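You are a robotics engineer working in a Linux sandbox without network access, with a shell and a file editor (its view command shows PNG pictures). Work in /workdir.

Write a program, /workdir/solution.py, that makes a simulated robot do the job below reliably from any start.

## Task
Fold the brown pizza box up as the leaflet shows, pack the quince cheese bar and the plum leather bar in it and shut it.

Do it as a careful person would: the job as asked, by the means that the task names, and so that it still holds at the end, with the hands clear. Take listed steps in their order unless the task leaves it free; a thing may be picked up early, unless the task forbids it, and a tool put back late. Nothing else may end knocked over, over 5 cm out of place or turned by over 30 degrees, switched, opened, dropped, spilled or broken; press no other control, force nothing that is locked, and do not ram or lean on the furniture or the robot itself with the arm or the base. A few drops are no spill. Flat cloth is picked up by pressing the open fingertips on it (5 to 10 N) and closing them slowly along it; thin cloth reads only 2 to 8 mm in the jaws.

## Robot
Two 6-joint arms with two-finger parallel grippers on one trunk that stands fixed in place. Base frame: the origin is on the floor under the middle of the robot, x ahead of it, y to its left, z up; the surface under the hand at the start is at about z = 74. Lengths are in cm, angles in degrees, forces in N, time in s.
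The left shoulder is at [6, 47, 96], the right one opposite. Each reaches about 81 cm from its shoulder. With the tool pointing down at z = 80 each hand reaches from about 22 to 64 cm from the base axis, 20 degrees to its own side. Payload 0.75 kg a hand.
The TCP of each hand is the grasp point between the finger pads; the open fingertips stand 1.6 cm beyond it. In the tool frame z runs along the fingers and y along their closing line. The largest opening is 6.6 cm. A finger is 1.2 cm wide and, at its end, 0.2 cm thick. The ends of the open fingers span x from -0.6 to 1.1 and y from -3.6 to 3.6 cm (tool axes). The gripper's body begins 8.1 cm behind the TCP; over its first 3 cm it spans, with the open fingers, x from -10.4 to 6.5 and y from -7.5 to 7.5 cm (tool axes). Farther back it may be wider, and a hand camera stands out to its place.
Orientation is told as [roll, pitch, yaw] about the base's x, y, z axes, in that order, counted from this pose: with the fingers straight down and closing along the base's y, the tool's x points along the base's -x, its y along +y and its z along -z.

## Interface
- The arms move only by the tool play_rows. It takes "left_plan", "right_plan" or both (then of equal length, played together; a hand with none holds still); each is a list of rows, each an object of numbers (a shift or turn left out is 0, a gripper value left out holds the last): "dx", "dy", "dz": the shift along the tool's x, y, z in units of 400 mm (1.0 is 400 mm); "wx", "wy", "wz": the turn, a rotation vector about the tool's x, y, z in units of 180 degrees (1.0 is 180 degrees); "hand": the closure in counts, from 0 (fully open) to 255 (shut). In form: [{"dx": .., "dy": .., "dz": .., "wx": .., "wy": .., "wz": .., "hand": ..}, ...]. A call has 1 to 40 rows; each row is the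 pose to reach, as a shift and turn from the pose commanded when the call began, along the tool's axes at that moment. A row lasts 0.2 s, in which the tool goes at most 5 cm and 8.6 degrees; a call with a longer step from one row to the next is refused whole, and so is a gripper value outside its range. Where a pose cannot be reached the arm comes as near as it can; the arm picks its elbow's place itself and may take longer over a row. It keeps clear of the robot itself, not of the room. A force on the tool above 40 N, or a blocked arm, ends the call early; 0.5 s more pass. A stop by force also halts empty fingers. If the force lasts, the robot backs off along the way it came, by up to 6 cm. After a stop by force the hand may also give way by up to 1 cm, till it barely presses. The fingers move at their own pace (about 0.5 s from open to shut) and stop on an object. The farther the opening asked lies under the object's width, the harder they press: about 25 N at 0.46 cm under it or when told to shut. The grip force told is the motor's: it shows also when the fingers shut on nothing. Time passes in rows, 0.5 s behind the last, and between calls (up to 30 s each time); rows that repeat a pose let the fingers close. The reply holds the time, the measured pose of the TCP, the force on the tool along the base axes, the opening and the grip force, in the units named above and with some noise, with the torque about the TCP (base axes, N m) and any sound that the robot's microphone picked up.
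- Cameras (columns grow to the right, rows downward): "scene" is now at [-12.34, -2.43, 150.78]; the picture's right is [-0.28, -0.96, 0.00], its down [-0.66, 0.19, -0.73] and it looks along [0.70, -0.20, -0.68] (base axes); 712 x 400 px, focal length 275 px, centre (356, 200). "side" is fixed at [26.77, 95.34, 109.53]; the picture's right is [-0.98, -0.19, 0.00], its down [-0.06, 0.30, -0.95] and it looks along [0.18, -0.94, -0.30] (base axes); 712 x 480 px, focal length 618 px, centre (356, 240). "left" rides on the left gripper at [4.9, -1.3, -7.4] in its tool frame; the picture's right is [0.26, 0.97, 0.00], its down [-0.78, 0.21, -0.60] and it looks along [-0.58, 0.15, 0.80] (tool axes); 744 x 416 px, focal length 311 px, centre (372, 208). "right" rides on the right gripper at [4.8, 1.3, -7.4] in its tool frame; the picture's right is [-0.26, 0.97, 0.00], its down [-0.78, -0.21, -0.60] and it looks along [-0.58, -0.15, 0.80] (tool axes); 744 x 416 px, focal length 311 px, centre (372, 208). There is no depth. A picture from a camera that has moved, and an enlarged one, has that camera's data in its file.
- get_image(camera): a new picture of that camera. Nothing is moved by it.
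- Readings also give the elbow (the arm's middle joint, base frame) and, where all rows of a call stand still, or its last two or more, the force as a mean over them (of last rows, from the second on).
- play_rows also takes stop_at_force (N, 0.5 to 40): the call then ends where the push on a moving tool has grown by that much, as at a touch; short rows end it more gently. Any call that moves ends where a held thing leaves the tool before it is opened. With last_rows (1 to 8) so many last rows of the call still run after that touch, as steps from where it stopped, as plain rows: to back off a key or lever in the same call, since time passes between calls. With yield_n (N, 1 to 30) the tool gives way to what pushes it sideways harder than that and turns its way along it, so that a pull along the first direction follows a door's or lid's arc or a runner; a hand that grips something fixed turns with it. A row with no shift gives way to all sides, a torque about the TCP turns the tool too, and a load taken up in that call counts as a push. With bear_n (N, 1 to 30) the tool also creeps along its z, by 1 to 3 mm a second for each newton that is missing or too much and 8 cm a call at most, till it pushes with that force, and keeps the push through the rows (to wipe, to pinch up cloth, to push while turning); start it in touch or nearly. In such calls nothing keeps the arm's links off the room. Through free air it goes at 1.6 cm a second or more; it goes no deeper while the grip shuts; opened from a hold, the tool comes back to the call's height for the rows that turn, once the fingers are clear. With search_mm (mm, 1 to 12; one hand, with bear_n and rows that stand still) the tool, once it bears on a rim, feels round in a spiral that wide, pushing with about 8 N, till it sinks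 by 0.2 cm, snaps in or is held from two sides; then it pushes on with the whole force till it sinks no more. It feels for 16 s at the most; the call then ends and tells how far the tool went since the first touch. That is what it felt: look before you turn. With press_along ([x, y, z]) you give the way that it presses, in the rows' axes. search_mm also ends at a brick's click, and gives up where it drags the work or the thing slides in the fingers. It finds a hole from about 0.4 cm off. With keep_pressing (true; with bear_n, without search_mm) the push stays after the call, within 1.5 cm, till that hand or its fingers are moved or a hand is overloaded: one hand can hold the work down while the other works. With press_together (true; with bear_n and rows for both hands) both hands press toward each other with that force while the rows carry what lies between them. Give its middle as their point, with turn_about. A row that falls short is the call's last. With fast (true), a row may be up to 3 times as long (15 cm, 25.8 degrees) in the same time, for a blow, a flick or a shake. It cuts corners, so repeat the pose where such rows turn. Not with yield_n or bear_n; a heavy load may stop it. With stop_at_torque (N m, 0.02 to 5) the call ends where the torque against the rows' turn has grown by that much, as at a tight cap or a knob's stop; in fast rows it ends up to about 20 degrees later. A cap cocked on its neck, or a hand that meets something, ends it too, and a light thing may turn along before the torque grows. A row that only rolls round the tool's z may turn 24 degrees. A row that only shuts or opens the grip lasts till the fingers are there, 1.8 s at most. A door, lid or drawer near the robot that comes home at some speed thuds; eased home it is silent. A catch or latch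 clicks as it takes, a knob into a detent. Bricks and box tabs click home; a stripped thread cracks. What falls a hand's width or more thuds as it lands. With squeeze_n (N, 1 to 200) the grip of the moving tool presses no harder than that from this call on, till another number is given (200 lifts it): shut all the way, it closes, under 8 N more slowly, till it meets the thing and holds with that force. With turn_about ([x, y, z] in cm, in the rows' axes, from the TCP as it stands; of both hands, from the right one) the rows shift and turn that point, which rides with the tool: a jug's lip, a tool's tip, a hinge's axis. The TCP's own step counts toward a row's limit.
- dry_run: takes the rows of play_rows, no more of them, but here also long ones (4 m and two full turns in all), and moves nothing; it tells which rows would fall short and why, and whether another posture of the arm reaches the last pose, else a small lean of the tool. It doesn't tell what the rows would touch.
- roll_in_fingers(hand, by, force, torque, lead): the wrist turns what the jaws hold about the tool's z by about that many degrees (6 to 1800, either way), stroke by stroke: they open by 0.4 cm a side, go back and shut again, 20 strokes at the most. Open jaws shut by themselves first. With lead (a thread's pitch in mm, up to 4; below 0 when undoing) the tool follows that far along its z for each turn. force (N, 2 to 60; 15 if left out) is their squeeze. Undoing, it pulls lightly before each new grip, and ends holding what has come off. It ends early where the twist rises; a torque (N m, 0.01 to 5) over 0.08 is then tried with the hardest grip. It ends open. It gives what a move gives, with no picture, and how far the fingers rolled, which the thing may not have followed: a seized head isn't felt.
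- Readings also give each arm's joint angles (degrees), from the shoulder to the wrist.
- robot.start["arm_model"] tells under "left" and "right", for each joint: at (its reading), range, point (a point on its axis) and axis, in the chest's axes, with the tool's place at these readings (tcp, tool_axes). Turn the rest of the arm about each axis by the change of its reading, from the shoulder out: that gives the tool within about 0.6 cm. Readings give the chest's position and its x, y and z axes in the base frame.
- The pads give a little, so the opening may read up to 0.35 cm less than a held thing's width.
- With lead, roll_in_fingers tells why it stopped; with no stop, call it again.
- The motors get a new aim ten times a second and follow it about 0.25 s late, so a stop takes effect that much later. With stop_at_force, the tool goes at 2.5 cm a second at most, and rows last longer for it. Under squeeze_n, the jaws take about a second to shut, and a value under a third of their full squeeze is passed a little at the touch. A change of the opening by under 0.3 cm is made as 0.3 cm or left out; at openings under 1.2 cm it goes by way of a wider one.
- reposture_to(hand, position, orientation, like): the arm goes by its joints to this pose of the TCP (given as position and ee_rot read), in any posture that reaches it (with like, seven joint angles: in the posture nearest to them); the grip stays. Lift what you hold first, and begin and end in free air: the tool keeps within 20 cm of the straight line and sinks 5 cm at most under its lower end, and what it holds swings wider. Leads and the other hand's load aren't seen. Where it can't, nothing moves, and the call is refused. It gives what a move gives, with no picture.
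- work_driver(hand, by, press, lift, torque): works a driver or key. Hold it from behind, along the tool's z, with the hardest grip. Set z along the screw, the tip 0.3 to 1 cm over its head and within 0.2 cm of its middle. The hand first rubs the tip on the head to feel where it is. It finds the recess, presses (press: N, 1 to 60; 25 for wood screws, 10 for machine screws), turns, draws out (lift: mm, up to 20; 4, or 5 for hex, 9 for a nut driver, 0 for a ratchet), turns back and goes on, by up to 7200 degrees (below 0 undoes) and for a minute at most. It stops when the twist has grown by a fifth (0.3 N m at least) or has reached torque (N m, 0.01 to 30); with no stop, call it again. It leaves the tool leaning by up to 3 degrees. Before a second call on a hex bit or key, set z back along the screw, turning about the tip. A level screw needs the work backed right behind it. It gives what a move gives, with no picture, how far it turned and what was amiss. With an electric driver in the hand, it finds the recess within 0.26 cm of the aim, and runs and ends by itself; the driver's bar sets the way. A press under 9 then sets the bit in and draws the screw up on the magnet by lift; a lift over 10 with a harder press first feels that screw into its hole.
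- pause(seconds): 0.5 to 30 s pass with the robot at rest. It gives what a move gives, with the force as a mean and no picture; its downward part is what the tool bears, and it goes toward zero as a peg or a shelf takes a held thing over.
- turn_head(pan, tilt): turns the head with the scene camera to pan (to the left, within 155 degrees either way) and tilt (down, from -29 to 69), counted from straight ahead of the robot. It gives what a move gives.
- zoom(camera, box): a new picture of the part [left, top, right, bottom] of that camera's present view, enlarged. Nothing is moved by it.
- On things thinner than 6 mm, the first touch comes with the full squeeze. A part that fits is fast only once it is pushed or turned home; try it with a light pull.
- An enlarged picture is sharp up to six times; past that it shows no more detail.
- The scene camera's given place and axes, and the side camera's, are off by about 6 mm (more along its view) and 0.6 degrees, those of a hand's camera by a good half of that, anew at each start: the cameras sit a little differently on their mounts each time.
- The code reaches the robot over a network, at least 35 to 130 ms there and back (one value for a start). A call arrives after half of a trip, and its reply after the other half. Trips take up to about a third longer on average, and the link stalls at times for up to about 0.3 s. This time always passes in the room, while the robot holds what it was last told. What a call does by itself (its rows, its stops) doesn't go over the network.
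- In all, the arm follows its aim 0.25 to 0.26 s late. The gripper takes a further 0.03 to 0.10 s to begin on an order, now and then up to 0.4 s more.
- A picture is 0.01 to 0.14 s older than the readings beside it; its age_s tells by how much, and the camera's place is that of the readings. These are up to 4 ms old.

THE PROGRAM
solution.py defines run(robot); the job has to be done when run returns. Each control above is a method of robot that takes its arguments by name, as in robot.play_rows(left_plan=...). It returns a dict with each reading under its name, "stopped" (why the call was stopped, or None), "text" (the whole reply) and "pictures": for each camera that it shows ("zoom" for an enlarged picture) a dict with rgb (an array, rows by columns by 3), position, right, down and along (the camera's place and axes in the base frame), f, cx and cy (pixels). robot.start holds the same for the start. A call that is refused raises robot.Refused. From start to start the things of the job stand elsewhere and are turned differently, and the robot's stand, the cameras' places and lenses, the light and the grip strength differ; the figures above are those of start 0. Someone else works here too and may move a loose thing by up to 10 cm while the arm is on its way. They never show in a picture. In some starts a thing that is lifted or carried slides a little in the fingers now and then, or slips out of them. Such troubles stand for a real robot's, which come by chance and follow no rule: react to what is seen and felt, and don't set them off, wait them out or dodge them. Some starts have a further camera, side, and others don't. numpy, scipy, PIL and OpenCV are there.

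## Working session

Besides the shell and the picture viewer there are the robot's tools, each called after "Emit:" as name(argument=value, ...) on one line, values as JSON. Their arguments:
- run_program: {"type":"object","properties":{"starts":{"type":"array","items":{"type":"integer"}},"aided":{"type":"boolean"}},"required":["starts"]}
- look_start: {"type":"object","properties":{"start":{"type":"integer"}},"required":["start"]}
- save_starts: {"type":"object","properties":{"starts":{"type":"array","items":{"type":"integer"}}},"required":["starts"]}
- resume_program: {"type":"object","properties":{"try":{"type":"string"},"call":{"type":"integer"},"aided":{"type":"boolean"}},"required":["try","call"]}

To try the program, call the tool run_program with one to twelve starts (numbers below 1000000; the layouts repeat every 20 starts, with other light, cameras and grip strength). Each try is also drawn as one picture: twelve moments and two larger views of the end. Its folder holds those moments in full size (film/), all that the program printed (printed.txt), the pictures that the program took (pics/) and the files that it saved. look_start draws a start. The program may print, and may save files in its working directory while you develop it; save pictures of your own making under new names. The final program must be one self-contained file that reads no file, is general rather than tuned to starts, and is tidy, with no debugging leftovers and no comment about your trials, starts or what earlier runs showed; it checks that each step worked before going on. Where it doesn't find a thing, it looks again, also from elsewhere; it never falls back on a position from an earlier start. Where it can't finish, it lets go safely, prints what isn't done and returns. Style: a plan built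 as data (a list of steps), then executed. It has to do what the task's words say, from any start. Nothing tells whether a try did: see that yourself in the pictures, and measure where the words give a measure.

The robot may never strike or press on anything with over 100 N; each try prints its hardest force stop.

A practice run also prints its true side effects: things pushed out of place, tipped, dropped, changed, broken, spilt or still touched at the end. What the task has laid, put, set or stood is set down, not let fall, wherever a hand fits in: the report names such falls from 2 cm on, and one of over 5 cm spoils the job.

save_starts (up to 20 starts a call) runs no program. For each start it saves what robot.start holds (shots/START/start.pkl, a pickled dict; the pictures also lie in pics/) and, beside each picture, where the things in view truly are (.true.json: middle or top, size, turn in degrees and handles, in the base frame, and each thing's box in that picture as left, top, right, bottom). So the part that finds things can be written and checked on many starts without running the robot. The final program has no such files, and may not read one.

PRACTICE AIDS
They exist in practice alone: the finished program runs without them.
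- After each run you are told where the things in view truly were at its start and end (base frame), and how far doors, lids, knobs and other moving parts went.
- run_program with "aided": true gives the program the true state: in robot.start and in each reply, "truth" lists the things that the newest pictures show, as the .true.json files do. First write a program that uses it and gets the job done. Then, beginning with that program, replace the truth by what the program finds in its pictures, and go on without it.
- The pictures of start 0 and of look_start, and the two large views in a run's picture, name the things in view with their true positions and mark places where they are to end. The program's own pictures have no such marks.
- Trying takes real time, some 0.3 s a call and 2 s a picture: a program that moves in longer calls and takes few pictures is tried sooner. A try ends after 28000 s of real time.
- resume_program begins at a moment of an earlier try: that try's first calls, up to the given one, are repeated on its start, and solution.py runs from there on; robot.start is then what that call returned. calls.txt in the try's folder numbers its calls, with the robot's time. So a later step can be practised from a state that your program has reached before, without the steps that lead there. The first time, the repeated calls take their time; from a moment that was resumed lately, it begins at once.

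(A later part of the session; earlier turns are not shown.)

```bash
cd /workdir; sed -n 520,966p dev/job.py
```

```text
            return min(range(100, 175), key=lambda a: abs((crease + edge_of(inward, a) - tip) @ normal - 0.16))

        over = [pose(start - 11)] + [pose(a, (a - start) / 12) for a in np.arange(start, 138, 4.0)]
        over, = self.approach(name, [[pose(start - 11, 0, 4)], over], 0.3)
        flip = pose(start - 11)[1].T @ over[0][1]
        h.move(name, *over, pace=1.0)
        with suppress(Failed):
            for go in range(3):
                extra = 0.0
                if go and reached() < goal:
                    h.move(name, pose(122, 3), pose(136, 5), pace=1.0)
                while reached() < goal and extra < 22 and h.force(name) < 35.5:
                    extra += np.clip(min((36 - h.force(name)) / 4, (goal - reached()) / 2.2), 0.7, 3)
                    h.move(name, *[pose(min(goal + 1, 138 + extra), 6 + extra)] * 2)
        show(h, f"crushed {extra:.0f} a{reached()} t{np.degrees(np.arctan2(-h.tip(name)[1][:, 2] @ inward, -h.tip(name)[1][2, 2])):.0f}", name)
        h.move(name, *[pose(a, (a - 85) / 20) for a in range(reached(), 84, -6)], pose(80), pose(80, 0, 4))

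    def fold_side(self, sign):
        """One go at a side: the first lifts it off the table, the next ones bend it further and further over."""
        part, name = SIDES[sign] + "side", "left" if sign > 0 else "right"
        self.bring(part if self.angles[part] < STEEP else part + ", over")
        start, inward = self.angles[part], self.way(-sign, 0)
        if start < 12:
            self.expect({part: 25})
            self.hold(16, **{OTHER[name]: self.pad(OTHER[name], 3 * sign, -3, tilt=40)})
            self.prise(name, self.at(sign * SIDE_AT, sign * 10.6), inward, 14 if sign > 0 else 20)
            self.lift(OTHER[name])
        elif start < STEEP:
            # The head sees the far side face on from 30 to 50 degrees; a stroke bears too low a guess, but not too high a one.
            least = start - 2 if sign < 0 or start > 52 else min(start, 35)
            anchor = min(JAWS - (WALL * cosd(least) + (0.15 - TAPER * WALL) * sind(least)) - 0.6, 5.2)
            start = min(start, least + 5)
            self.expect({part: start + 16})
            self.stroke(name, stroke_stages(self.at(sign * SIDE_AT, sign * 6.3), inward, 6 if sign > 0 else 20, WALL, start, 152, anchor, 52, 12), 6)
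        else:
            self.expect({part: 87, **{SIDES[sign] + ear: -15 for ear in ENDS.values()}})
            self.steady(OTHER[name])
            self.crush(name, self.at(sign * SIDE_AT, sign * 4), inward, 10 if sign > 0 else 20, start, 150.5 + 1.5 * sign + min(self.earlier(part), 2))
            self.lift(OTHER[name])

    def stands(self, part):
        """A side has to be pushed over at least once; the more often it was, the less is asked of it."""
        return self.goes[part] > 0 and self.angles[part] >= SIDE_DONE[part] - 2 * (self.goes[part] - 1)

    def fold_ears(self, end):
        """One go at both ears of an end: the first turns them in, the next lays them flat against their sides."""
        h, name = self.hands, "left" if end > 0 else "right"
        self.bring("ears")
        self.steady(OTHER[name])
        for sign in (-1, 1):
            part = SIDES[sign] + ENDS[end]
            start = self.angles[part]
            if start < 55:
                self.expect({part: 77})
                pinch, fold, leave = self.approach(name, twist_stages(self.at(sign * SIDE_AT, end * EAR_AT, 4.3), Z * sign * end, self.way(0, end), max(start, -12)), 0.2)
                h.move(name, *pinch, pace=2, squeeze_n=25)
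                h.move(name, *fold)
                show(h, "twisted", name)
                h.move(name, *leave, spin=7.5)
            elif start < EAR_DONE:
                self.expect({part: 93})
                push, shut, leave = self.approach(name, clamp_stages(self.at(sign * SIDE_AT, end * EAR_AT, 3.8), self.way(0, -end), self.way(-sign, 0)), 0.15)
                h.move(name, *push, pace=1.0, squeeze_n=15)
                h.move(name, *shut)
                show(h, "clamped", name)
                h.move(name, *leave, pace=1.2)
        self.lift(OTHER[name])

    # ------------------------------------------------------------ the front wall
    def lift_inner_wall(self):
        """Bends the inner wall's end off the table, so that a fingertip gets under it later."""
        self.bring("walls")
        first, goal = (-2.3, -3.3, -1.5)[self.earlier("inner wall") % 3], 60 - 1.4 * max(0, self.angles["inner wall"])
        self.expect({"inner wall": 14})
        self.stroke("right", stroke_stages(self.at(0, -END_AT - WALL - TOP), self.way(0, 1), 0, INNER, 0, goal, 0.25, 45, 8, first), 10)

    def roll_way(self):
        """Jaws that roll the front wall over: one fingertip pushes the inner wall round, the other backs the front wall."""
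        upright = tool(-Z, self.way(0, 1))

        def pose(tip, tilt, width, push=(0, 0)):
            axes = rot(self.way(1, 0), tilt) @ upright
            lever, force = axes[:, 1] * width / 2, self.way(0, *push)
            return self.at(0, tip[0] - END_AT, tip[1] + CARD / 2) - lever, axes, closure(width), np.r_[force, np.cross(lever, force) / 100]

        def heading(angle):
            return vec(-cosd(angle), sind(angle))

        way = [pose(vec(-13.5, 0.3), 48, 0), pose(vec(-11.2, 0.4), 48, 0)]
        for t in np.arange(0.2, len(ROLL) - 0.99, 0.2):
            wall, top, inner, along, tilt, gap, forward, down = (np.interp(t, np.arange(len(ROLL)), column) for column in ROLL.T)
            slope = wall + top + inner
            tip = WALL * heading(wall) + TOP * heading(wall + top) + along * heading(slope) + CARD / 2 * heading(slope - 90)
            span = (tip[0] + CARD / 2 + gap) / cosd(tilt)
            way.append(pose(tip, tilt, np.clip(span, 0, JAWS * np.clip(t - 2, 0, 1)), (forward, -down)))
        if self.angles["front wall"] > 25:
            way[:32] = [pose(vec(v, 8.4), 48, JAWS) for v in np.linspace(-9.0, 3.6, 14)] + [pose(vec(2.8, 7.6), 38, 4.4), way[31]]
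        return way[:1], way[1:-15], way[-15:]

    def rock_wall(self, home):
        """Pinches the rolled wall and rocks the jaws: one way they lift the tabs over the base, the other way they drag them into the slots."""
        h = self.hands
        h.move("right", *[self.on_front(width, -4, up=-0.7) for width in (2.4, 1.8, 1.2, 0, 0, 0)], pace=0.5)
        show(h, "pinched", "right")
        for force in (10, 14, 20):
            h.move("right", *[self.on_front(0, lean_out, up=-0.7) for lean_out in (8, 8, 3)], spin=2)
            for lean_out in (-3, -9):
                if not home():
                    h.move("right", *[self.on_front(0, lean_out, force * (h.opening("right") < 1.15), up=-0.7)] * 2, spin=2)
                    show(h, f"rock {lean_out}", "right")
            if home():
                break
        h.move("right", self.on_front(0, 0, 4 * home(), up=-0.7), spin=2)

    def press_ridge(self, home):
        """While the right hand keeps the rolled wall shut, the left fingertips press on its top."""
        h, (middle, upright, *_) = self.hands, self.on_front(up=-0.5)
        slanted = tool(self.way(0.33, -0.21, -1), self.way(1, 0))

        def beside(width):
            return middle + self.way(2.5, 0), rot(self.way(0, 1), 9) @ upright, closure(width)

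        def pose(force, back=0.0, aside=0.0):
            return self.at(-5, 0.55 - END_AT + aside, 6.5 - force / 60) - slanted[:, 2] * back, slanted, SHUT, bearing(force)

        h.move("right", *[self.on_front(1.8, up=-0.5)] * 3, beside(1.8), *[beside(0.95)] * 4, pace=1)
        show(h, "beside", "right")
        away, above, press = self.either("left", [[pose(0, 3, 14)], [pose(0, 3), pose(0, 1.3)], [pose(force) for force in range(0, 31, 6)]])
        self.travel(left=away[0])
        h.move("left", *above, pace=2)
        h.settle("left")
        for step in press:
            if not home():
                h.move("left", step, step, pace=0.5)
                show(h, "ridge", "left", "right")
        h.move("left", press[0], *above[::-1], *away, pace=2)
        self.park("left")
        h.move("right", *[beside(1.8)] * 3, self.on_front(1.8, up=-0.7), pace=1)
        show(h, "pressed", "right")

    def fold_front(self):
        h, clicks = self.hands, self.hands.clicks

        def home():
            return h.clicks - clicks >= 2

        self.bring("ears")
        self.hold(15, left=self.pad("left", 0, 2))
        rise, tuck = self.approach("right", self.roll_way(), 0.15)
        self.expect({"front wall": 50, "wall top": 40, "inner wall": 30})
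        h.move("right", *rise, pace=1.2, spin=3, squeeze_n=200)
        show(h, "risen", "right")
        self.lift("left")
        self.park("left")
        h.move("right", *tuck, pace=1.2, spin=3)
        show(h, "tucked", "right")
        for seat in (self.rock_wall, self.press_ridge, self.rock_wall):
            if not self.locked:
                seat(home)
                self.locked = home()
        if self.locked:
            self.expect({"front wall": 90, "wall top": 80, "inner wall": 101})
        self.leave_front()

    # ------------------------------------------------------------ the back wall and the lid's rim
    def raise_back(self):
        """Lifts the lid by its flap till the back wall stands, and lays it back, where it stays a little off the table."""
        h = self.hands

        def pose(slope, back=0.0, width=0.0):
            along = self.way(0, cosd(max(slope, 35)), sind(max(slope, 35)))
            tip = self.at(0, END_AT + 22.1 * cosd(slope), 22.1 * sind(slope) + CARD / 2) + along * (2.3 + back)
            return tip, tool(-along, np.cross(self.way(1, 0), along)), closure(width)

        self.bring("walls")
        self.take_front()
        h.move("right", *[self.on_front(pitch=max(0.0, 12 - 0.55 * self.angles["back wall"]))] * 2, spin=4)
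        self.expect({"back wall": 10, "lid": 0, "lid flap": 8})
        take, up, down, leave = self.approach("left", [
            [pose(13, 8, JAWS)], [pose(13, 0, JAWS)] + [pose(13)] * 5, [pose(slope) for slope in range(16, 95, 4)],
            [pose(slope) for slope in range(90, 1, -4)], [pose(14)] + [pose(14, 0, 4)] * 4 + [pose(14, 7, 4)]], 0.3, held=True)
        h.move("left", *take, squeeze_n=8)
        show(h, "on flap", "left")
        h.move("right", self.on_front(), self.on_front(force=8), spin=4)
        if not 0.15 < h.opening("left") < 0.6:
            raise Failed("the flap is not between the fingers")
        h.move("left", *up, pace=2)
        show(h, "back up", "left")
        self.raised = h.opening("left") > 0.15
        h.move("left", *down, pace=2)
        h.move("left", *leave)
        self.leave_front()

    def fold_rim(self, sign):
        """Folds a wing (sign 1 or -1) or the flap (0): a finger goes under it, the other hand holds the lid, the finger goes round."""
        h, part = self.hands, SIDES[sign] + "lid wing" if sign else "lid flap"
        self.bring("near wing" if sign < 0 else "lid")
        crease, out = (self.at(7.7 * sign, 26.4, CARD / 2), self.way(sign, 0)) if sign else (self.at(0, 30.65, CARD / 2), self.way(0, 1))
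        axes = lean(self.pose[2] - 90, 45, -90 * sign if sign else 180)

        def pose(angle, force=0.0, back=0.0, up=0.0, width=0.0):
            lever, radius = self.way(0, 1, -1) * width * 0.354, np.interp(angle, (10, 60), (4.3 if sign else 3.4, 3.6))
            push = force * (Z * cosd(angle + 9) - out * sind(angle + 9))
            tip = crease + radius * (out * cosd(angle) + Z * sind(angle)) + self.way(0, back, up)
            return tip - lever, axes, closure(width), np.r_[push, np.cross(lever, push) / 100]

        wide, goal = JAWS * abs(sign), min(172, (167 if sign else 138) + 5 * (self.angles[part] > 45))
        self.take_front()
        h.move("right", self.on_front(pitch=max(0.0, (14 - self.angles["back wall"]) * 0.55)), spin=2)
        self.expect({part: 92 if sign else 74})
        self.travel(clear=12, left=pose(15, back=6, width=wide))
        h.settle("left", within=0.15, rounds=2)
        h.move("left", pose(15, width=wide), pace=1.5, squeeze_n=8)
        show(h, "under", "left")
        h.move("right", self.on_front(), spin=2)
        self.leave_front()
        pin = [(self.at(-1.3 * sign, END_AT + 13 * cosd(slope), 0.5 + 13 * sind(slope)), lean(self.pose[2] + 90, 28), closure(5))
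               for slope in (25, 12, 0)]
        self.travel(clear=12, right=pin[0])
        h.move("right", *pin[1:], pin[2] + (bearing(18),), pace=0.8)
        h.move("left", *[pose(a, 2.5, width=wide) for a in range(17, 81, 7)],
               *[pose(a, 3.0, width=wide * max(0, (104 - a) / 24)) for a in range(80, 129, 6)])
        show(h, "at 128", "left", "right")
        with suppress(Failed):
            h.settle("left", within=0.4, rounds=2)
            h.move("left", *[pose(a, 3.0 + max(0, a - 150) / 6) for a in np.r_[128:goal:6, goal, goal]])
            if h.force("left") < 18:
                h.settle("left", within=0.5, rounds=1)
        show(h, "over", "left")
        h.arms["left"].trim = np.zeros(6)
        h.move("left", *[pose(a, (a - 60) / 30) for a in np.r_[goal:59:-12]], pose(60, 0, 5, 2), pose(60, 0, 7, 8))
        h.move("right", *pin[::-1], pace=1.5)

    # ------------------------------------------------------------ the bars
    def carry_way(self, source, target, clear, wanted=15):
        """The first of the right hand's ways to take a bar from one place to another that is easy enough, else the easiest; and its ease."""
        on_card, best = drawn(panel_outlines(self.pose, self.angles)), (None, -999)
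        cants, tilts = ((0, 12, -12), (0, 12, 24, 36)) if clear < WALL else ((0,), (0, 12, 24))
        for cant, tilt, a, b in product(cants, tilts, (0, 180), (0, 180)):
            ends = [np.r_[place[:2], place[2] + turned, CARD * on_map(on_card, place[None])[0]] for place, turned in ((source, a), (target, b))]
            way = self.either("right", carry_stages(*ends, tilt, cant, clear))
            best = max(best, (way, self.ease("right", way)), key=lambda choice: choice[1])
            if best[1] > wanted:
                break
        return best

    def holds_bar(self):
        return abs(self.hands.opening("right") - BAR_WIDE) < 0.4

    def carry(self, name, target, clear):
        """Takes a bar to a place; from above it, the hand's camera first checks that it is still where it was seen."""
        h, wanted = self.hands, 15 + 6 * self.earlier((name, "grip"))
        for _ in range(3):
            (above, *_), _ = self.carry_way(self.bar(name), target, clear, wanted)
            self.travel(right=above[1])
            h.settle("right", within=0.15)
            place, score = search_bar(h.picture("right"), name, self.bar(name), 11, 0.2)
            note_bar(self, name, place, score)
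            if score < 0.4:
                raise Failed(f"the {name} is not where it was")
            if np.linalg.norm((place - self.bar(name))[:2]) < 1.2 and abs(wrap(2 * (place - self.bar(name))[2])) < 20:
                break
            self.bars[name] = place
        (above, take, lift, across, lower, leave), _ = self.carry_way(self.bar(name), target, clear, wanted)
        h.move("right", above[1], *take, pace=1.2, squeeze_n=6)
        self.goes[name, "grip"] = 0
        for leg, pace in ((lift, 2.5), (across, 2.0), (lower, 1.0)):
            show(h, "carry", "right")
            if not self.holds_bar():
                raise Failed(f"the {name} is not between the fingers")
            try:
                h.move("right", *leg, pace=pace)
            except Failed:
                if self.holds_bar() and leg is not lower:
                    h.move("right", *lift[::-1], take[-1], pace=1.5)
                raise
        show(h, "put", "right")
        h.move("right", *leave, pace=1.5, jolts=1)

    def room_needed(self):
        """How far each cell of the map is from where the box will lie or slide."""
        poses = [self.pose + (STATIONS["walls"][0] - self.pose) * t for t in np.linspace(0, 1, 9)]
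        swept = drawn([outline for pose in poses for outline in panel_outlines(pose, self.angles)])
        return np.minimum(distance_to(swept) - 3, distance_to(drawn([WORK_AREA] if self.locked else [WORK_AREA, ROLL_LANE])))

    def in_the_way(self):
        free = self.room_needed()
        return [name for name in BAR_HUES if free[drawn([oblong(self.bar(name), BAR_LONG, BAR_WIDE)])].min() <= 0]

    def is_clear(self):
        self.find_bars()
        return not self.in_the_way()

    def within_reach(self, place):
        return self.carry_way(place, STATIONS["lid"][0] + (2.8, 0, 90), OVER_WALL)[1] > 6

    def nudge(self, name, others):
        """Slides a bar that the jaws cannot take, under the fingertips, to where they can."""
        h, source = self.hands, self.bar(name)
        free = (distance_to(drawn(others + panel_outlines(self.pose, self.angles))) > 1) & (distance_to(~self.table) > 1)
        toward = unit(np.r_[HANDY - source[:2], 0])
        for far, aside in product((6, 10, 14), (0, -35, 35, -70, 70)):
            slide = rot(Z, aside) @ toward * far
            if on_map(free, oblong(source + slide, BAR_LONG, BAR_WIDE)).all() and self.carry_way(source + slide, source + slide, OVER_BAR)[1] > 12:
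                ways = [nudge_stages(source, slide, lean(azimuth, tilt)) for tilt in (15, 30, 45) for azimuth in range(0, 360, 20)]
                above, press, pull, leave = max(ways, key=lambda way: min(12, self.ease("right", way)))
                self.travel(right=above[0])
                h.settle("right")
                h.move("right", *press, pace=0.4)
                return h.move("right", *pull, *leave, pace=0.8)
        raise Failed(f"the {name} is out of reach")

    def set_aside(self, name):
        """Moves a bar to the nearest free place on the table from which it can be packed."""
        source, others = self.bar(name), [oblong(self.bar(other), BAR_LONG, BAR_WIDE) for other in BAR_HUES if other != name]
        if self.carry_way(source, source, OVER_BAR)[1] < 6:
            return self.nudge(name, others)
        free = (self.room_needed() > 0.5) & (distance_to(~self.table) > 2.5) & (distance_to(drawn(others)) > 3) & (self.room > 5)
        places = [vec(*place) for place in product(range(30, 64, 2), range(-45, -8), (0, 90))]
        places = [place for place in places if on_map(free, np.r_[oblong(place, BAR_LONG, BAR_WIDE), oblong(place, 3, BAR_WIDE)]).all()]
        for place in sorted(places, key=lambda place: np.linalg.norm(place[:2] - source[:2]) + 0.3 * np.linalg.norm(place[:2] - (35, -35)))[:120:3]:
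            if self.carry_way(place, place, OVER_BAR)[1] > 15 and self.within_reach(place) and self.carry_way(source, place, OVER_BAR)[1] > 5:
                return self.carry(name, place, OVER_BAR)
        raise Failed(f"there is no free place for the {name}")

    def clear_away(self):
        self.set_aside(max(self.in_the_way(), key=lambda name: self.bar(name)[0]))

    def pack(self, name):
        self.bring("lid")
        if self.within_reach(self.bar(name)):
            self.carry(name, np.r_[self.at(SEATS[name], 0.3)[:2], self.pose[2] + 90], OVER_WALL)
        else:
            self.set_aside(name)

    def packed(self, name):
        self.find_bars()
        origin, axes = frame(self.pose)
        return (np.abs((oblong(self.bar(name), BAR_LONG, BAR_WIDE) - origin[:2]) @ axes[:2, :2]) < (7.6, 7.6)).all()

    # ------------------------------------------------------------ the lid
    def on_lid(self, wall, lid, far):
        """The left fingertips' pose against the lid's outer face, far from its crease."""
        tip = self.at(0, END_AT, CARD / 2) + WALL * self.heading(wall) + far * self.heading(wall + lid) + 0.5 * self.heading(wall + lid - 90)
        return tip, lean(self.pose[2] - 90, 45, 180), SHUT

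    def on_flap(self, lid, flap, back=0.0):
        """The right fingertips' pose against the flap's outer face."""
        tip = self.at(0, END_AT, CARD / 2 + WALL) + 16.17 * self.heading(90 + lid) + 2.8 * self.heading(90 + lid + flap)
        return tip + 0.3 * self.heading(lid + flap) + self.way(0, -back, back / 3), lean(self.pose[2] + 90, 50), SHUT

    def heading(self, angle):
        return self.way(0, cosd(angle), sind(angle))

    def shut_lid(self):
        """One hand pushes the lid over while the other tucks its flap in behind the front wall."""
        h = self.hands
        self.bring("lid")
        self.take_front()
        h.move("right", self.on_front(force=6))
        wall, lid = np.clip(self.angles["back wall"] - 5, 5, 80), np.clip(self.angles["lid"], 0, 40)
        self.expect({"back wall": 90, "lid": 64})
        tip, axes, _ = self.on_lid(wall, lid, 14)
        self.travel(clear=13, left=(tip + self.way(0, 6), axes, SHUT))
        h.move("left", *[self.on_lid(a, lid, 14) for a in np.arange(wall, 90, 4)], *[self.on_lid(90, a, 14) for a in np.arange(lid, lid + 13, 4)], pace=1.5)
        show(h, "up", "left")
        self.leave_front(4.6)
        h.move("right", (self.at(0, -16, 9), lean(self.pose[2] + 90, 30), SHUT))
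        self.travel(right=self.on_flap(64, 70, 5))
        h.move("left", *[self.on_lid(90, lid, 14 - lid / 30) for lid in np.r_[lid + 16:64:4, 64]], pace=1.5)
        show(h, "low", "left", "right")
        view = self.zoom_on_box()
        note_look(self, view)
        self.pose = fit_box(view, self.pose, self.angles, (12, 6, 3, 3), ("back wall", "lid", "lid flap"))[0]
        note_seen(self, self.angles, 0)
        self.expect({"back wall": 90, "lid": 90, "lid flap": 90})
        h.play({"left": h.straight("left", [self.on_lid(90, 64, 11.9)]), "right": h.straight("right", [self.on_flap(64, 70, 2)])})
        h.settle("left", "right", within=0.15, rounds=2)
        h.move("right", *[self.on_flap(64, flap) for flap in range(72, 113, 8)], pace=1.0)
        show(h, "pushed", "left", "right")
        lids = range(66, 77, 2)
        h.play({"left": h.straight("left", [self.on_lid(90, lid, 11.9) for lid in lids]),
                "right": h.straight("right", [self.on_flap(lid, 112) for lid in lids])})
        show(h, "in", "left", "right")
        h.move("right", self.on_flap(76, 112, 6), pace=1.0)
        h.move("left", *[self.on_lid(90, lid, 11.9) for lid in (78, 80, 82, 84, 86, 88, 89, 89, 89)])
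        show(h, "shut", "left")
        h.move("left", *[self.on_lid(90, lid, 11.9) for lid in (87, 84, 80, 60)], pace=1.0)


# ---------------------------------------------------------------- the plan
Step = namedtuple("Step", "what act done goes")
SIDE_DONE, EAR_DONE = {"far side": 85.5, "near side": 82}, 87


def folded(least, *parts):
    return lambda job: all(job.angles[part] >= least for part in parts)


CLEAR = Step("move the bars out of the way", Job.clear_away, Job.is_clear, 6)
PLAN = [
    Step("find the flat box", Job.find_box, lambda job: job.room is not None, 2),
    Step("measure the arms against it", Job.calibrate, lambda job: job.calibrated, 3),
    CLEAR,
    Step("fold the far side up", lambda job: job.fold_side(1), lambda job: job.stands("far side"), 12),
    Step("fold the near side up", lambda job: job.fold_side(-1), lambda job: job.stands("near side"), 12),
    Step("turn the back ears in", lambda job: job.fold_ears(1), folded(EAR_DONE, "far back ear", "near back ear"), 4),
    Step("lift the end of the inner wall", Job.lift_inner_wall, folded(8, "inner wall"), 4),
    CLEAR,
    Step("turn the front ears in", lambda job: job.fold_ears(-1), folded(EAR_DONE, "far front ear", "near front ear"), 4),
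    Step("roll the front wall over the ears and lock its tabs", Job.fold_front, lambda job: job.locked, 4),
    Step("fold the back wall up", Job.raise_back, lambda job: job.raised, 3),
    CLEAR,
    Step("fold the near wing", lambda job: job.fold_rim(-1), folded(82, "near lid wing"), 3),
    Step("fold the far wing", lambda job: job.fold_rim(1), folded(82, "far lid wing"), 3),
    Step("fold the flap", lambda job: job.fold_rim(0), folded(55, "lid flap"), 3),
    Step("pack the " + QUINCE, lambda job: job.pack(QUINCE), lambda job: job.packed(QUINCE), 5),
    Step("pack the " + PLUM, lambda job: job.pack(PLUM), lambda job: job.packed(PLUM), 5),
    Step("shut the lid", Job.shut_lid, folded(85, "back wall", "lid"), 4),
]


def carry_out(job, step):
    """Repeats a step, with a look after each go, till it is seen to be done; tells whether it is."""
    for go in range(step.goes + 1):
        try:
            if job.calibrated and (go or job.unsure):
                job.park()
                job.look()
            if step.done(job):
                return True
            if go < step.goes:
                mark(job, step)
                step.act(job)
        except (Failed, job.hands.robot.Refused) as trouble:
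            print(f"Could not {step.what} at this go: {trouble}")
            job.back_off()
    return False


def run(robot):
    job = Job(robot)
    for k, step in enumerate(PLAN):
        if not carry_out(job, step):
            print("Not done: " + "; ".join(later.what for later in PLAN[k:] if later is not CLEAR))
            return
    print("The box is folded, packed and shut.")
```

```bash
cd /workdir; cat dev/dbg.py dev/plain.py dev/o.sh; ls runs | tail -12
```

```text
import pickle, base64, sys
np.set_printoptions(precision=2, suppress=True, linewidth=200)
F0=lambda a:','.join(f'{x:.0f}' for x in a)
F1=lambda a:','.join(f'{x:.1f}' for x in a)
F2=lambda a:','.join(f'{x:.2f}' for x in a)
import builtins
def print(*a,**k):
    if MOCK: return builtins.print(*a,**k)
    with open('out.txt','a') as f: builtins.print(*a,file=f,**k)
    if str(a[0]).startswith(('Could','Not done','ALL','The box','STOP')): builtins.print(f'[{NCALL[0]}]',' '.join(map(str,a))[:130])
TRUTH={}; NCALL=[0]; MOCK=False; LOG=[]; FRESH=set()
def _nm(n): return n.replace('brown pizza box ','').replace('left ','near ').replace('right ','far ')
def _truth(r):
    if 'truth' in r: TRUTH.update({_nm(t['name']):t for t in r['truth']}); FRESH.clear(); FRESH.update(_nm(t['name']) for t in r['truth'])
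_call=Hands.call
def call(s,control,**k):
    r=_call(s,control,**k); NCALL[0]+=1; _truth(r)
    extra=[l for l in r['text'].split('\n') if l.strip() and not l.startswith(('stop','time_s','left_','right_','chest','head','left joints','right joints'))]
    if control in('play_rows','pause','reposture_to') and (extra or r['stopped']): print(f'  [{NCALL[0]}] TEXT',str(r['stopped'])[:50 if 'left the' in str(r['stopped']) else 100],*[e[:200] for e in extra])
    if control=='play_rows' and r['stopped'] and 'left the' not in r['stopped']: show(s,'at stop',*[n for n in PARK if n+'_plan' in k])
    return r
Hands.call=call
AB=lambda n:''.join(w[0] for w in n.split()).upper().replace('FS','FaS')
def angles():
    b=TRUTH.get('brown pizza box')
    return '| '+' '.join(f"{AB(n)}={t['now']:.0f}" for n,t in sorted(TRUTH.items()) if abs(t.get('now',0))>2.5)+(f" @{F1(b['centre'][:2])} {b['yaw']:.0f} t{b['tilt']}" if b else '')
def show(h,tag,*names):
    s=f'  [{NCALL[0]}] {tag}'
    for n in names: s+=f" {n[0]}:e {F1(h.tip(n)[0]-h.goal(n)[0])} F {F0(h.reply[n+'_ft_force'])} o{h.reply[n+'_opening']}"
    print(s,angles())
def true_pose():
    M={'brown pizza box':(0,0),'back wall':(0,11.57),'front wall':(0,-11.57),'inner wall':(0,-18.02),'near back ear':(-11.05,11.26),'near front ear':(-11.05,-11.26),'far back ear':(11.05,11.26),'far front ear':(11.05,-11.26),'near side':(-11.06,0),'far side':(11.06,0),'lid':(0,22.63),'wall top':(0,-14.81),'near lid wing':(-9.95,22.98),'far lid wing':(9.95,22.98)}
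    T=TRUTH; n=[k for k in M if k in FRESH and T[k]['centre'][2]<74.25]; b=T['brown pizza box']
    if len(n)<3:
        if 'lid' in FRESH and T['lid']['centre'][2]<80: d=np.subtract(T['lid']['centre'],b['centre']); return vec(*b['centre'][:2],np.degrees(np.arctan2(-d[0],d[1])))
        return vec(*b['centre'][:2],b['yaw'])
    a=np.array([complex(*M[k]) for k in n]); b=np.array([complex(*T[k]['centre'][:2]) for k in n])
    r=((b-b.mean())*(a-a.mean()).conj()).sum(); r/=abs(r); c=b.mean()-r*a.mean()
    return vec(c.real,c.imag,np.degrees(np.angle(r)))
def to_mine(job,p):
    a,b=job.gauge
    return vec(*(b[:2]+rot(Z,b[2]-a[2])[:2,:2]@(vec(*p[:2])-a[:2])),p[2]+b[2]-a[2])
def strip(o):
    if isinstance(o,dict) and not isinstance(o,Counter): return {k:(np.zeros(v.shape[:2]+(0,)) if k=='rgb' else strip(v)) for k,v in o.items()}
    if isinstance(o,(list,tuple)): return type(o)(strip(v) for v in o)
    return o
def log(kind,job,**more):
    LOG.append(strip(dict(kind=kind,n=NCALL[0],pose=job.pose,angles=dict(job.angles),unsure=set(job.unsure),truth=(to_mine(job,true_pose()),{p:TRUTH[p]['now'] for p in PANELS if p in TRUTH and 'now' in TRUTH[p]},set(FRESH)) if TRUTH and hasattr(job,'gauge') else None,**more)))
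    if not MOCK: pickle.dump(LOG,open('log.pkl','wb'))
def mark(job,step):
    print(f'== [{NCALL[0]}] {step.what} t={job.hands.reply["time_s"]:.0f}',angles())
    st=dict(arms={n:strip(vars(a)) for n,a in job.hands.arms.items()},job=strip({k:v for k,v in vars(job).items() if k!='hands'}),n=NCALL[0],step=K[0])
    for k in('table','room'):
        if st['job'][k] is not None: st['job'][k]=st['job'][k].astype(np.float16 if k=='room' else bool)
    import zlib
    if not MOCK: open(f'state_{NCALL[0]}.pkl','wb').write(zlib.compress(pickle.dumps(st)))
    if step.what.startswith(STOP): print('STOP'); raise SystemExit
def note(job,name):
    if NOTES and not MOCK: log('hand',job,view=job.hands.picture(name),name=name)
def note_look(job,view): log('look',job,view=view)
def note_seen(job,ang,misfit):
    s=' '.join(f"{AB(p)}={ang[p]:.0f}"+(f"({TRUTH[p]['now']:.0f})" if p in TRUTH and abs(TRUTH[p].get('now',0)-ang[p])>2.5 else '') for p in PANELS if p in job.unsure or (abs(TRUTH.get(p,{}).get('now',ang[p])-ang[p])>2.5))
    print(f'  [{NCALL[0]}] look',F1(job.pose),'err',F1(job.pose-to_mine(job,true_pose())) if TRUTH else '',f'mis {misfit:.3f}',s)
def note_confirm(job,view,here,stayed,there,moved):
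    log('confirm',job,view=view)
    if apart(here,job.pose)>.4 or apart(there,job.pose)>.6 or stayed<60: print(f'  [{NCALL[0]}] confirm',F1(here-job.pose),stayed,F1(there-job.pose),moved)
def note_sight(job,name,x,count,spread): print('   ',name[0],count,F1(x[:6]),F2(np.sqrt(np.diag(spread))))
def note_fit(job,sights,mounts,misses):
    if TRUTH: job.gauge=(true_pose(),job.pose)
    print('  cal',len(sights),'pose',job.pose,true_pose() if TRUTH else '','rms',np.sqrt((misses**2).mean(0)),*[F1(a.offset) for a in job.hands.arms.values()]); log('cal',job,sights=sights,mounts=mounts)
def note_bar(job,name,place,score):
    t=TRUTH.get(name); print('  bar',name[0],F1(place),f'{score:.2f}','true',F1(to_mine(job,(*t['centre'][:2],(t['yaw'])%180-90))) if t and hasattr(job,'gauge') else '')
K=[-1]
_co=carry_out
def carry_out(job,step): K[0]+=1; return _co(job,step)
STOP=('-',); NOTES=False
_run=run
def run(robot):
    global Job,PLAN
    _truth(robot.start)
    try:
        if 'STATES' not in globals(): return _run(robot)
        STATE=STATES[min(STATES,key=lambda t:abs(t-robot.start['time_s']))]
        import zlib
        st=pickle.loads(zlib.decompress(base64.b64decode(STATE))); robot.start.setdefault('pictures',{}).update({n:st['arms'][n]['mount'] for n in PARK}); job=Job(robot); vars(job).update(st['job']); NCALL[0]=st['n']
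        if job.room is not None: job.room=job.room.astype(np.float32)
        for n,a in job.hands.arms.items(): vars(a).update(st['arms'][n])
        if "last_seen" not in st["job"]: job.last_seen=dict(job.angles)
        K[0]=st['step']-1
        for step in PLAN[st['step']:]:
            if not carry_out(job,step): print('Not done',step.what); return
        print('ALL DONE',angles())
    except SystemExit: pass
#!/bin/sh
# o.sh try from to : compact log
awk -v a=$2 -v b=$3 'match($0,/\[[0-9]+\]/){n=substr($0,RSTART+1,RLENGTH-2)+0} n>=a&&n<=b' /workdir/runs/$1/out.txt | grep -v '^    [lr] ' | sed -e 's/stopped in row/row/' -e 's/  */ /g' -e "${4:-}" | cut -c1-${W:-150}
081_start22
081_start24
081_start25
081_start27
081_start30
081_start32
081_start33
081_start34
081_start36
081_start37
081_start38
082_start37
```

```bash
cd /workdir
for s in 30 33 38; do echo "--- $s"; grep -n -i -E "TEXT|Could|at stop" runs/081_start$s/out.txt | grep -v "heard" | cut -c1-210; done
```

```text
--- 30
76:  [223] TEXT stopped in row 2 (right hand): the force on the tool passed its limit at 40 N (the readings are from
77:  [223] at stop r:e 1.7,-0.2,-5.7 F -4,-5,4 o4.55 | FBE=-16 FFE=-16 FaS=85 NS=93 @38.5,-3.4 8 t0
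78:  [225] TEXT stopped (right hand): the held thing left the tool
79:Could not fold the near side up at this go: stopped (right hand): the held thing left the tool; the commanded pose is now the measured one
--- 33
53:  [110] TEXT stopped in row 38 (left hand): the held thing left
63:  [144] TEXT stopped in row 2 (left hand): the force on the tool passed its limit at 40 N (the readings are from 
64:  [144] at stop l:e -1.4,0.3,-5.1 F -2,3,1 o5.38 | FaS=65 @33.7,1.6 5 t0
99:  [286] TEXT stopped in row 32 (right hand): the held thing lef
--- 38
141:  [496] TEXT stopped in row 9 (left hand): the force on the tool passed its limit at 42 N (the readings are from 
142:  [496] at stop l:e -0.5,0.7,0.1 F 0,1,1 o1.32 | BW=8 FBE=92 FFE=90 FaS=89 FW=90 IW=98 LF=8 NBE=91 NFE=90 NLW=162 NS=89 WT=81 @40.2,-15.2 0 t8
144:  [499] TEXT stopped in row 6 (left hand): the held thing left 
```

```bash
cd /workdir; sed -n 1,330p dev/core.py | sed -n 60,330p
```

```text
# ---------------------------------------------------------------- one arm
UPPER, FORE, HAND = np.hypot(30, 6), 30.0, 20.0
ELBOW_SET = np.degrees(np.arctan2(6, 30))
LOW = vec(-175, -104, 2, -175, -105, -175)
HIGH = vec(175, 70, 178, 175, 126, 175)
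FLANGE = np.array([[0, 0, 1.0], [0, 1, 0], [-1, 0, 0]])
DROOP = vec(0, 0.155, 0.10, 0.4, 0.4, 0)
RUB_LOAD = vec(0, 0.095, 0.095, 0, 0, 0)
RUB_IDLE = vec(0.12, 0, 0, 0.15, 0.15, 0.15)
STIFFNESS = vec(0.75, 4.6, 4.0, 0.18, 0.65, 0.18)
FREE = np.zeros(6)


class Arm:
    """Kinematics of one arm, with what was measured of its joint errors and friction."""

    def __init__(self, name):
        self.name = name
        self.side = 1.0 if name == "right" else -1.0
        self.shoulder = vec(6, -47 * self.side, 96)
        self.offset, self.flex = np.zeros(6), np.zeros(6)
        self.way, self.trim = np.zeros(6), np.zeros(6)
        self.aim, self.push, self.drive, self.sent = None, FREE, None, None
        self.mount, self.camera, self.lost = None, None, False

    def links(self, q):
        axes = rot(Z, self.side * q[0])
        elbow = self.shoulder + axes @ rot(Y, q[1] + ELBOW_SET) @ Z * UPPER
        axes = axes @ rot(Y, q[1] + q[2] - 90)
        wrist = elbow + axes @ X * FORE
        axes = axes @ rot(X, self.side * q[3]) @ rot(Y, q[4]) @ rot(X, self.side * q[5])
        return elbow, wrist, wrist + axes @ X * HAND, axes @ FLANGE

    def forward(self, q):
        return self.links(q)[2:]

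    def inverse(self, tcp, axes, near=None):
        d = tcp - axes[:, 2] * HAND - self.shoulder
        far = np.linalg.norm(d)
        if far > UPPER + FORE - 0.05:
            return None
        azimuth = np.degrees(np.arctan2(d[1], d[0]))
        rise = np.degrees(np.arcsin(d[2] / far))
        a = np.degrees(np.arccos((UPPER ** 2 + far ** 2 - FORE ** 2) / (2 * UPPER * far)))
        c = np.degrees(np.arccos((FORE ** 2 + far ** 2 - UPPER ** 2) / (2 * FORE * far)))
        lift, pitch = 90 - rise - a - ELBOW_SET, c - rise
        wrist = (rot(Z, azimuth) @ rot(Y, pitch)).T @ axes @ FLANGE.T
        r, b, t = Rotation.from_matrix(wrist).as_euler("XYX", degrees=True)
        s = self.side
        both = [vec(s * azimuth, lift, pitch + 90 - lift, s * r, b, s * t),
                vec(s * azimuth, lift, pitch + 90 - lift, wrap(s * r + 180), -b, wrap(s * t + 180))]
        return both[0] if near is None else min(both, key=lambda q: np.abs(q - near).sum())

    def load(self, q):
        """Gravity torque on each joint, in N m."""
        elbow, wrist, _, axes = self.links(q)
        out = vec(cosd(self.side * q[0]), sind(self.side * q[0]), 0)
        hand = wrist + axes[:, 2] * 7 - axes[:, 0] * 0.7
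        masses = [(self.shoulder * 0.3 + elbow * 0.7, 0.8), ((elbow + wrist) / 2, 0.75), (hand, 0.95)]
        twist = np.cross(hand - wrist, -Z) * 0.95
        along = unit(wrist - elbow)
        return 0.0981 * vec(0, sum(m * (c - self.shoulder) @ out for c, m in masses),
                            sum(m * (c - elbow) @ out for c, m in masses[1:]), self.side * twist @ along,
                            twist @ rot(along, self.side * q[3]) @ np.cross(Z, out), 0)

    def true_joints(self, motors):
        return motors + self.offset + self.flex * self.load(motors)

    def motors_for(self, joints):
        return joints - self.offset - self.flex * self.load(joints - self.offset)

    def tip_of(self, motors):
        tcp, axes = self.forward(self.true_joints(motors))
        return tcp + axes @ TIP, axes

    def motors_at(self, tip, axes, near=None):
        q = self.inverse(tip - axes @ TIP, axes, near)
        if q is None or margin(self.motors_for(q)) < 1:
            raise Failed(f"the {self.name} hand does not reach {np.round(tip, 1)}")
        return self.motors_for(q)

    def view(self, motors):
        return mounted(self.camera, *self.forward(self.true_joints(motors)))

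    def give(self, q, push):
        """How far the soft joints must be sent beyond their place for the tip to bear a force and a torque."""
        if not push.any():
            return FREE
        tip, axes = self.tip_of(q)
        moved = [self.tip_of(q + e) for e in np.eye(6) * 0.1]
        work = [push[:3] @ (t - tip) / 100 + push[3:] @ np.radians(rotvec(a @ axes.T)) for t, a in moved]
        return np.array(work) / np.radians(0.1) / STIFFNESS

    def order(self, motors, push):
        """The pose to command so that the motors, against weight and friction, come to these angles."""
        drive = motors + self.give(motors, push)
        self.way = np.where(np.abs(drive - self.drive) > 0.02, np.sign(drive - self.drive), self.way)
        self.aim, self.push, self.drive = motors, push, drive
        load = self.load(motors)
        return self.forward(drive + self.trim - DROOP * load + self.way * (RUB_LOAD * np.abs(load) + RUB_IDLE))

    def restart(self, sent, motors):
        self.sent, self.aim, self.drive, self.push, self.trim = sent, motors, motors, FREE, np.zeros(6)


def margin(q):
    return -99.0 if q is None else min((q - LOW).min(), (HIGH - q).min())


# ---------------------------------------------------------------- both arms
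def plan_rows(start, poses):
    """Poses (tcp, axes, closure) as the rows that the robot takes."""
    tcp0, axes0 = start
    rows = []
    for tcp, axes, closure in poses:
        row = dict(zip(("dx", "dy", "dz", "wx", "wy", "wz"), np.r_[axes0.T @ (tcp - tcp0) / 40, rotvec(axes0.T @ axes) / 180].tolist()))
        rows.append(row if closure is None else dict(row, hand=float(closure)))
    return rows


def in_steps(starts, orders):
    """The same poses for each hand, with more between them wherever a step is too long for a row."""
    out, last = {name: [] for name in orders}, dict(starts)
    for poses in zip(*orders.values()):
        steps = {name: (tcp - last[name][0], rotvec(last[name][1].T @ axes), grip) for name, (tcp, axes, grip) in zip(orders, poses)}
        n = int(max(max(np.linalg.norm(shift) / 4.8, np.linalg.norm(swing) / 8.3) for shift, swing, _ in steps.values())) + 1
        for name, (shift, swing, grip) in steps.items():
            out[name] += [(last[name][0] + shift * t, last[name][1] @ turn(swing * t), grip) for t in np.arange(1, n + 1) / n]
            last[name] = out[name][-1]
    return out


class Hands:
    """Moves the fingertips through true poses: a way is a list of (tip, axes, closure), with a push if they bear on something."""

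    def __init__(self, robot):
        self.robot, self.reply, self.clicks = robot, robot.start, 0
        self.arms = {name: Arm(name) for name in ("left", "right")}
        for name, arm in self.arms.items():
            self.resume(name)
            view, (tcp, axes) = robot.start["pictures"][name], self.read(name)
            arm.mount = arm.camera = placed(view, axes.T @ (view["position"] - tcp), axes.T @ axes_of(view))

    def call(self, control, **arguments):
        reply = getattr(self.robot, control)(**arguments)
        if "left_position" in reply:
            self.reply = reply
        self.clicks += reply["text"].count("click")
        return reply

    def read(self, name):
        axes = Rotation.from_euler("xyz", self.reply[name + "_ee_rot"], degrees=True).as_matrix() @ DOWN
        return vec(*self.reply[name + "_position"]), axes

    def opening(self, name):
        return self.reply[name + "_opening"]

    def force(self, name):
        return np.linalg.norm(self.reply[name + "_ft_force"])

    def motors(self, name):
        told = np.delete(self.reply[name + "_joint angles"], 2)
        q = self.arms[name].inverse(*self.read(name), told)
        return told if q is None or np.abs(q - told).max() > 3 else q

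    def tip(self, name):
        return self.arms[name].tip_of(self.motors(name))

    def goal(self, name):
        return self.arms[name].tip_of(self.arms[name].aim)

    def resume(self, name):
        self.arms[name].restart(self.read(name), self.motors(name))
        self.arms[name].lost = True

    def command(self, name, tcp, axes, like):
        """Commands a pose outright, whatever a stop has made of the last command."""
        angles = Rotation.from_matrix(axes @ DOWN.T).as_euler("xyz", degrees=True)
        reply = self.call("reposture_to", hand=name, position=tcp.tolist(), orientation=angles.tolist(),
                          like=np.insert(like, 2, 0).tolist())
        if reply["stopped"]:
            for other in self.arms:
                self.resume(other)
            raise Failed(reply["stopped"])
        self.arms[name].sent, self.arms[name].lost = (tcp, axes), False

    def bear_again(self, name):
        """A stop of one hand takes the command from the other, too: this puts it back, with its push."""
        arm = self.arms[name]
        push = arm.push
        self.command(name, *arm.order(arm.aim, FREE), self.motors(name))
        if push.any():
            self.move(name, self.goal(name) + (None, push))

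    def reposture(self, name, tip, axes):
        arm = self.arms[name]
        q = arm.motors_at(tip, axes)
        self.command(name, *arm.forward(q), q)
        arm.restart(arm.sent, self.motors(name))

    def straight(self, name, way, pace=3.5, spin=6.0):
        """Motor angles, row by row, for straight moves of the tip."""
        arm, (tip0, axes0), rows = self.arms[name], self.goal(name), []
        q, push0 = arm.aim, arm.push
        for tip, axes, closure, *push in way:
            axes, push = axes0 if axes is None else axes, push[0] if push else FREE
            swing = rotvec(axes0.T @ axes)
            n = int(np.ceil(max(1, np.linalg.norm(tip - tip0) / pace, np.linalg.norm(swing) / spin,
                                np.linalg.norm((push - push0)[:3]) / 4) - 1e-6))
            for t in np.arange(1, n + 1) / n:
                q = arm.motors_at(tip0 + (tip - tip0) * t, axes0 @ turn(swing * t), q)
                rows.append((q, closure, push0 + (push - push0) * t))
            tip0, axes0, push0 = tip, axes, push
        return rows

    def curved(self, name, tip, axes, closure):
        """Motor angles, row by row, for a move by the joints through free air that sinks no lower than its ends."""
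        arm, rows = self.arms[name], []
        q0, q1, floor = arm.aim, arm.motors_at(tip, axes), min(tip[2], self.goal(name)[0][2])
        arm.trim = np.zeros(6)
        poses = [arm.forward(q0 + (q1 - q0) * t) for t in np.linspace(0, 1, 9)]
        n = int(np.ceil(8 * max(max(np.linalg.norm(b[0] - a[0]) / 3.4, np.linalg.norm(rotvec(a[1].T @ b[1])) / 6.5)
                                for a, b in zip(poses, poses[1:])) + 1e-6))
        for t in np.arange(1, n + 1) / n:
            q = q0 + (q1 - q0) * t
            tcp, turned = arm.forward(q)
            raised = arm.inverse(tcp + Z * max(0.0, floor - arm.tip_of(q)[0][2]), turned, q)
            rows.append((raised if margin(raised) > 1 else q, closure, FREE))
        return rows

    def play(self, rows, jolts=0, **options):
        """Plays rows of motor angles for one hand or both; goes on where card slips from the jaws, and after so many stops by force."""
        n = max(len(r) for r in rows.values())
        orders = {name: [self.arms[name].order(q, push) + (closure,) for q, closure, push in r + r[-1:] * (n - len(r))]
                  for name, r in rows.items()}
        while orders[next(iter(rows))]:
            orders = in_steps({name: self.arms[name].sent for name in rows}, orders)
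            plans = {name + "_plan": plan_rows(self.arms[name].sent, orders[name][:40]) for name in rows}
            reply = self.call("play_rows", **plans, **options)
            slipped = re.search(r"row (\d+).*(left the tool" + "|passed its limit" * (jolts > 0) + ")", reply["stopped"] or "")
            jolts -= "passed its limit" in (reply["stopped"] or "")
            if reply["stopped"]:
                for name in self.arms.keys() - rows.keys():
                    self.bear_again(name)
            if not slipped and (reply["stopped"] or "short by" in reply["text"]):
                for name in rows:
                    self.resume(name)
                raise Failed(reply["stopped"] or "a hand fell short of its place")
            for name in rows:
                done = int(slipped[1]) if slipped else 40
                self.arms[name].sent = orders[name][:done][-1][:2]
                if slipped:
                    self.command(name, *self.arms[name].sent, self.motors(name))
                orders[name] = orders[name][done:]

    def move(self, name, *way, pace=3.5, spin=6.0, **options):
        self.play({name: self.straight(name, way, pace, spin)}, **options)

    def swing(self, **goals):
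        self.play({name: self.curved(name, *goal) for name, goal in goals.items()})

    def settle(self, *names, within=0.08, rounds=4):
        """Nudges the joints of free hands till the readings agree with the aim."""
        for _ in range(rounds):
            rows = {}
            for name in names:
                arm = self.arms[name]
                if np.linalg.norm(self.tip(name)[0] - self.goal(name)[0]) > within:
                    miss = arm.aim - self.motors(name)
                    large = np.abs(miss) > vec(0.04, 0.04, 0.05, 0.15, 0.1, 0.4)
```

```bash
cd /workdir; W=170 sh dev/o.sh 081_start30 205 260; echo ----; W=170 sh dev/o.sh 081_start33 135 150; echo; W=200 sh dev/o.sh 081_start30 640 760 | tail -14;  echo; W=200 sh dev/o.sh 081_start22 600 760 | tail -10
```

```text
 [211] bite r:e -0.2,-0.1,0.0 F -2,-2,14 o5.81 | FBE=-16 FFE=-16 FaS=85 NS=20 @38.0,-3.4 7 t0
 [212] fold r:e -0.3,-0.4,-0.3 F -11,-3,27 o5.21 | FBE=-16 FFE=-16 FaS=85 NS=69 @38.1,-3.4 8 t0
 [216] look 38.7,-3.6,7.8 err 0.0,0.1,0.1 mis 0.001 NS=34
== [216] fold the near side up t=382 | FBE=-16 FFE=-16 FaS=85 NS=34 @38.5,-3.3 8 t0
 [221] bite r:e -0.0,-0.2,0.0 F -1,-1,15 o5.53 | FBE=-16 FFE=-16 FaS=85 NS=38 @38.5,-3.3 8 t0
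 [222] fold r:e 0.0,-0.4,-0.4 F -10,-2,26 o3.92 | FBE=-16 FFE=-16 FaS=85 NS=99 @38.5,-3.4 8 t0
 [223] TEXT row 2 (right hand): the force on the tool passed its limit at 40 N (the readings are from
 [223] at stop r:e 1.7,-0.2,-5.7 F -4,-5,4 o4.55 | FBE=-16 FFE=-16 FaS=85 NS=93 @38.5,-3.4 8 t0
 [225] TEXT stopped (right hand): the held thing left the tool
Could not fold the near side up at this go: stopped (right hand): the held thing left the tool; the commanded pose is now the measured one
 [230] look 40.0,-3.2,9.1 err 0.0,0.1,0.1 mis 0.000 NS=51
== [230] fold the near side up t=411 | FBE=-16 FFE=-16 FaS=85 NS=52 @39.8,-2.9 9 t0
 [237] dragged l:e 0.2,0.1,0.1 F -2,10,13 o6.58 r:e -0.2,-0.5,-0.1 F 10,7,2 o6.54 | FBE=-16 FFE=-16 FaS=85 NS=52 @39.0,-4.2 8 t0
 [241] look 39.2,-4.6,8.1 err 0.0,0.1,0.1 mis 0.001 
 [250] bite r:e -0.0,-0.2,-0.0 F 0,-0,13 o5.42 | FBE=-16 FFE=-16 FaS=85 NS=55 @38.9,-4.4 8 t0
 [252] fold r:e -0.1,-0.3,-0.1 F 2,7,15 o1.65 | FBE=-16 FFE=-16 FaS=85 NS=134 @38.9,-4.4 8 t0
 [256] look 39.6,-4.6,8.9 err 0.1,0.1,0.1 mis 0.000 NS=71
== [256] fold the near side up t=462 | FBE=-16 FFE=-16 FaS=85 NS=72 @39.4,-4.3 9 t0
----
 [142] bite l:e 0.1,0.2,0.0 F 13,-13,4 o5.74 | FaS=29 @34.3,1.4 3 t0
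 [143] fold l:e 0.1,0.3,0.0 F 5,-4,21 o4.73 | FaS=77 @33.7,1.6 5 t0
 [144] TEXT row 2 (left hand): the force on the tool passed its limit at 40 N (the readings are from 
 [144] at stop l:e -1.4,0.3,-5.1 F -2,3,1 o5.38 | FaS=65 @33.7,1.6 5 t0
 [150] look 33.7,2.0,5.4 err 0.0,0.0,0.0 mis 0.000 FaS=46(35)
== [150] fold the far side up t=228 | FaS=35 @33.4,1.6 5 t0


== [615] shut the lid t=1202 | BW=10 FBE=92 FFE=90 FLW=94 FaS=89 FW=90 IW=101 LF=72 NBE=91 NFE=90 NLW=94 NS=88 WT=79 @35.8,-12.4 4 t0
 [620] taken r:e 0.0,0.1,0.1 F 3,1,7 o0.82 | BW=10 FBE=92 FFE=90 FLW=94 FaS=89 FW=90 IW=101 LF=72 NBE=91 NFE=90 NLW=94 NS=89 WT=79 @35.8,-12.2 4 t0
 [624] up l:e 0.0,0.1,-0.1 F -8,12,0 o0.0 | BW=90 FBE=92 FFE=90 FLW=94 FaS=89 FW=90 IW=101 L=11 LF=72 NBE=91 NFE=90 NLW=94 NS=89 WT=79 @35.8,-12.3 4 t0
 [628] low l:e 0.1,-0.2,0.3 F -9,13,4 o0.0 r:e -0.1,0.0,0.0 F 1,1,4 o0.0 | BW=90 FBE=92 FFE=90 FLW=94 FaS=89 FW=90 IW=101 L=62 LF=72 NBE=91 NFE=90 NLW=94 NS=89 WT=79 @35.8,-12.3 4 t0
 [629] look 35.3,-12.3,4.2 err -0.0,0.2,0.1 mis 0.000 WT=74(79) IW=109(101) BW=90 L=64 FFE=93(90) NLW=91(94)
 [633] pushed l:e 0.1,0.2,-0.0 F -7,10,3 o0.0 r:e 0.4,-0.4,-0.1 F -7,-5,5 o0.0 | BW=86 FBE=92 FFE=90 FLW=94 FaS=89 FW=90 IW=101 L=68 LF=98 NBE=91 NFE=90 NLW=94 NS=89 WT=79 @35.8,-12.2 4 t0
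 [634] in l:e 0.1,0.2,-0.1 F -8,13,5 o0.0 r:e 0.4,-0.3,-0.1 F 0,-2,4 o0.0 | BW=87 FBE=92 FFE=90 FLW=94 FaS=89 FW=90 IW=101 L=80 LF=100 NBE=91 NFE=90 NLW=93 NS=89 WT=79 @35.9,-12.0 4 t0
 [636] shut l:e 0.2,0.1,0.2 F -4,6,6 o0.0 | BW=90 FBE=92 FFE=90 FLW=94 FaS=89 FW=90 IW=101 L=90 LF=90 NBE=91 NFE=90 NLW=93 NS=89 WT=79 @35.9,-12.0 4 t0
 [639] look 35.4,-12.0,4.4 err -0.1,0.2,0.3 mis 0.000 WT=74(79) IW=109(101) BW=89 L=89 LF=90 FFE=98(90) NS=93(89) NFE=99(90)
The box is folded, packed and shut.
```

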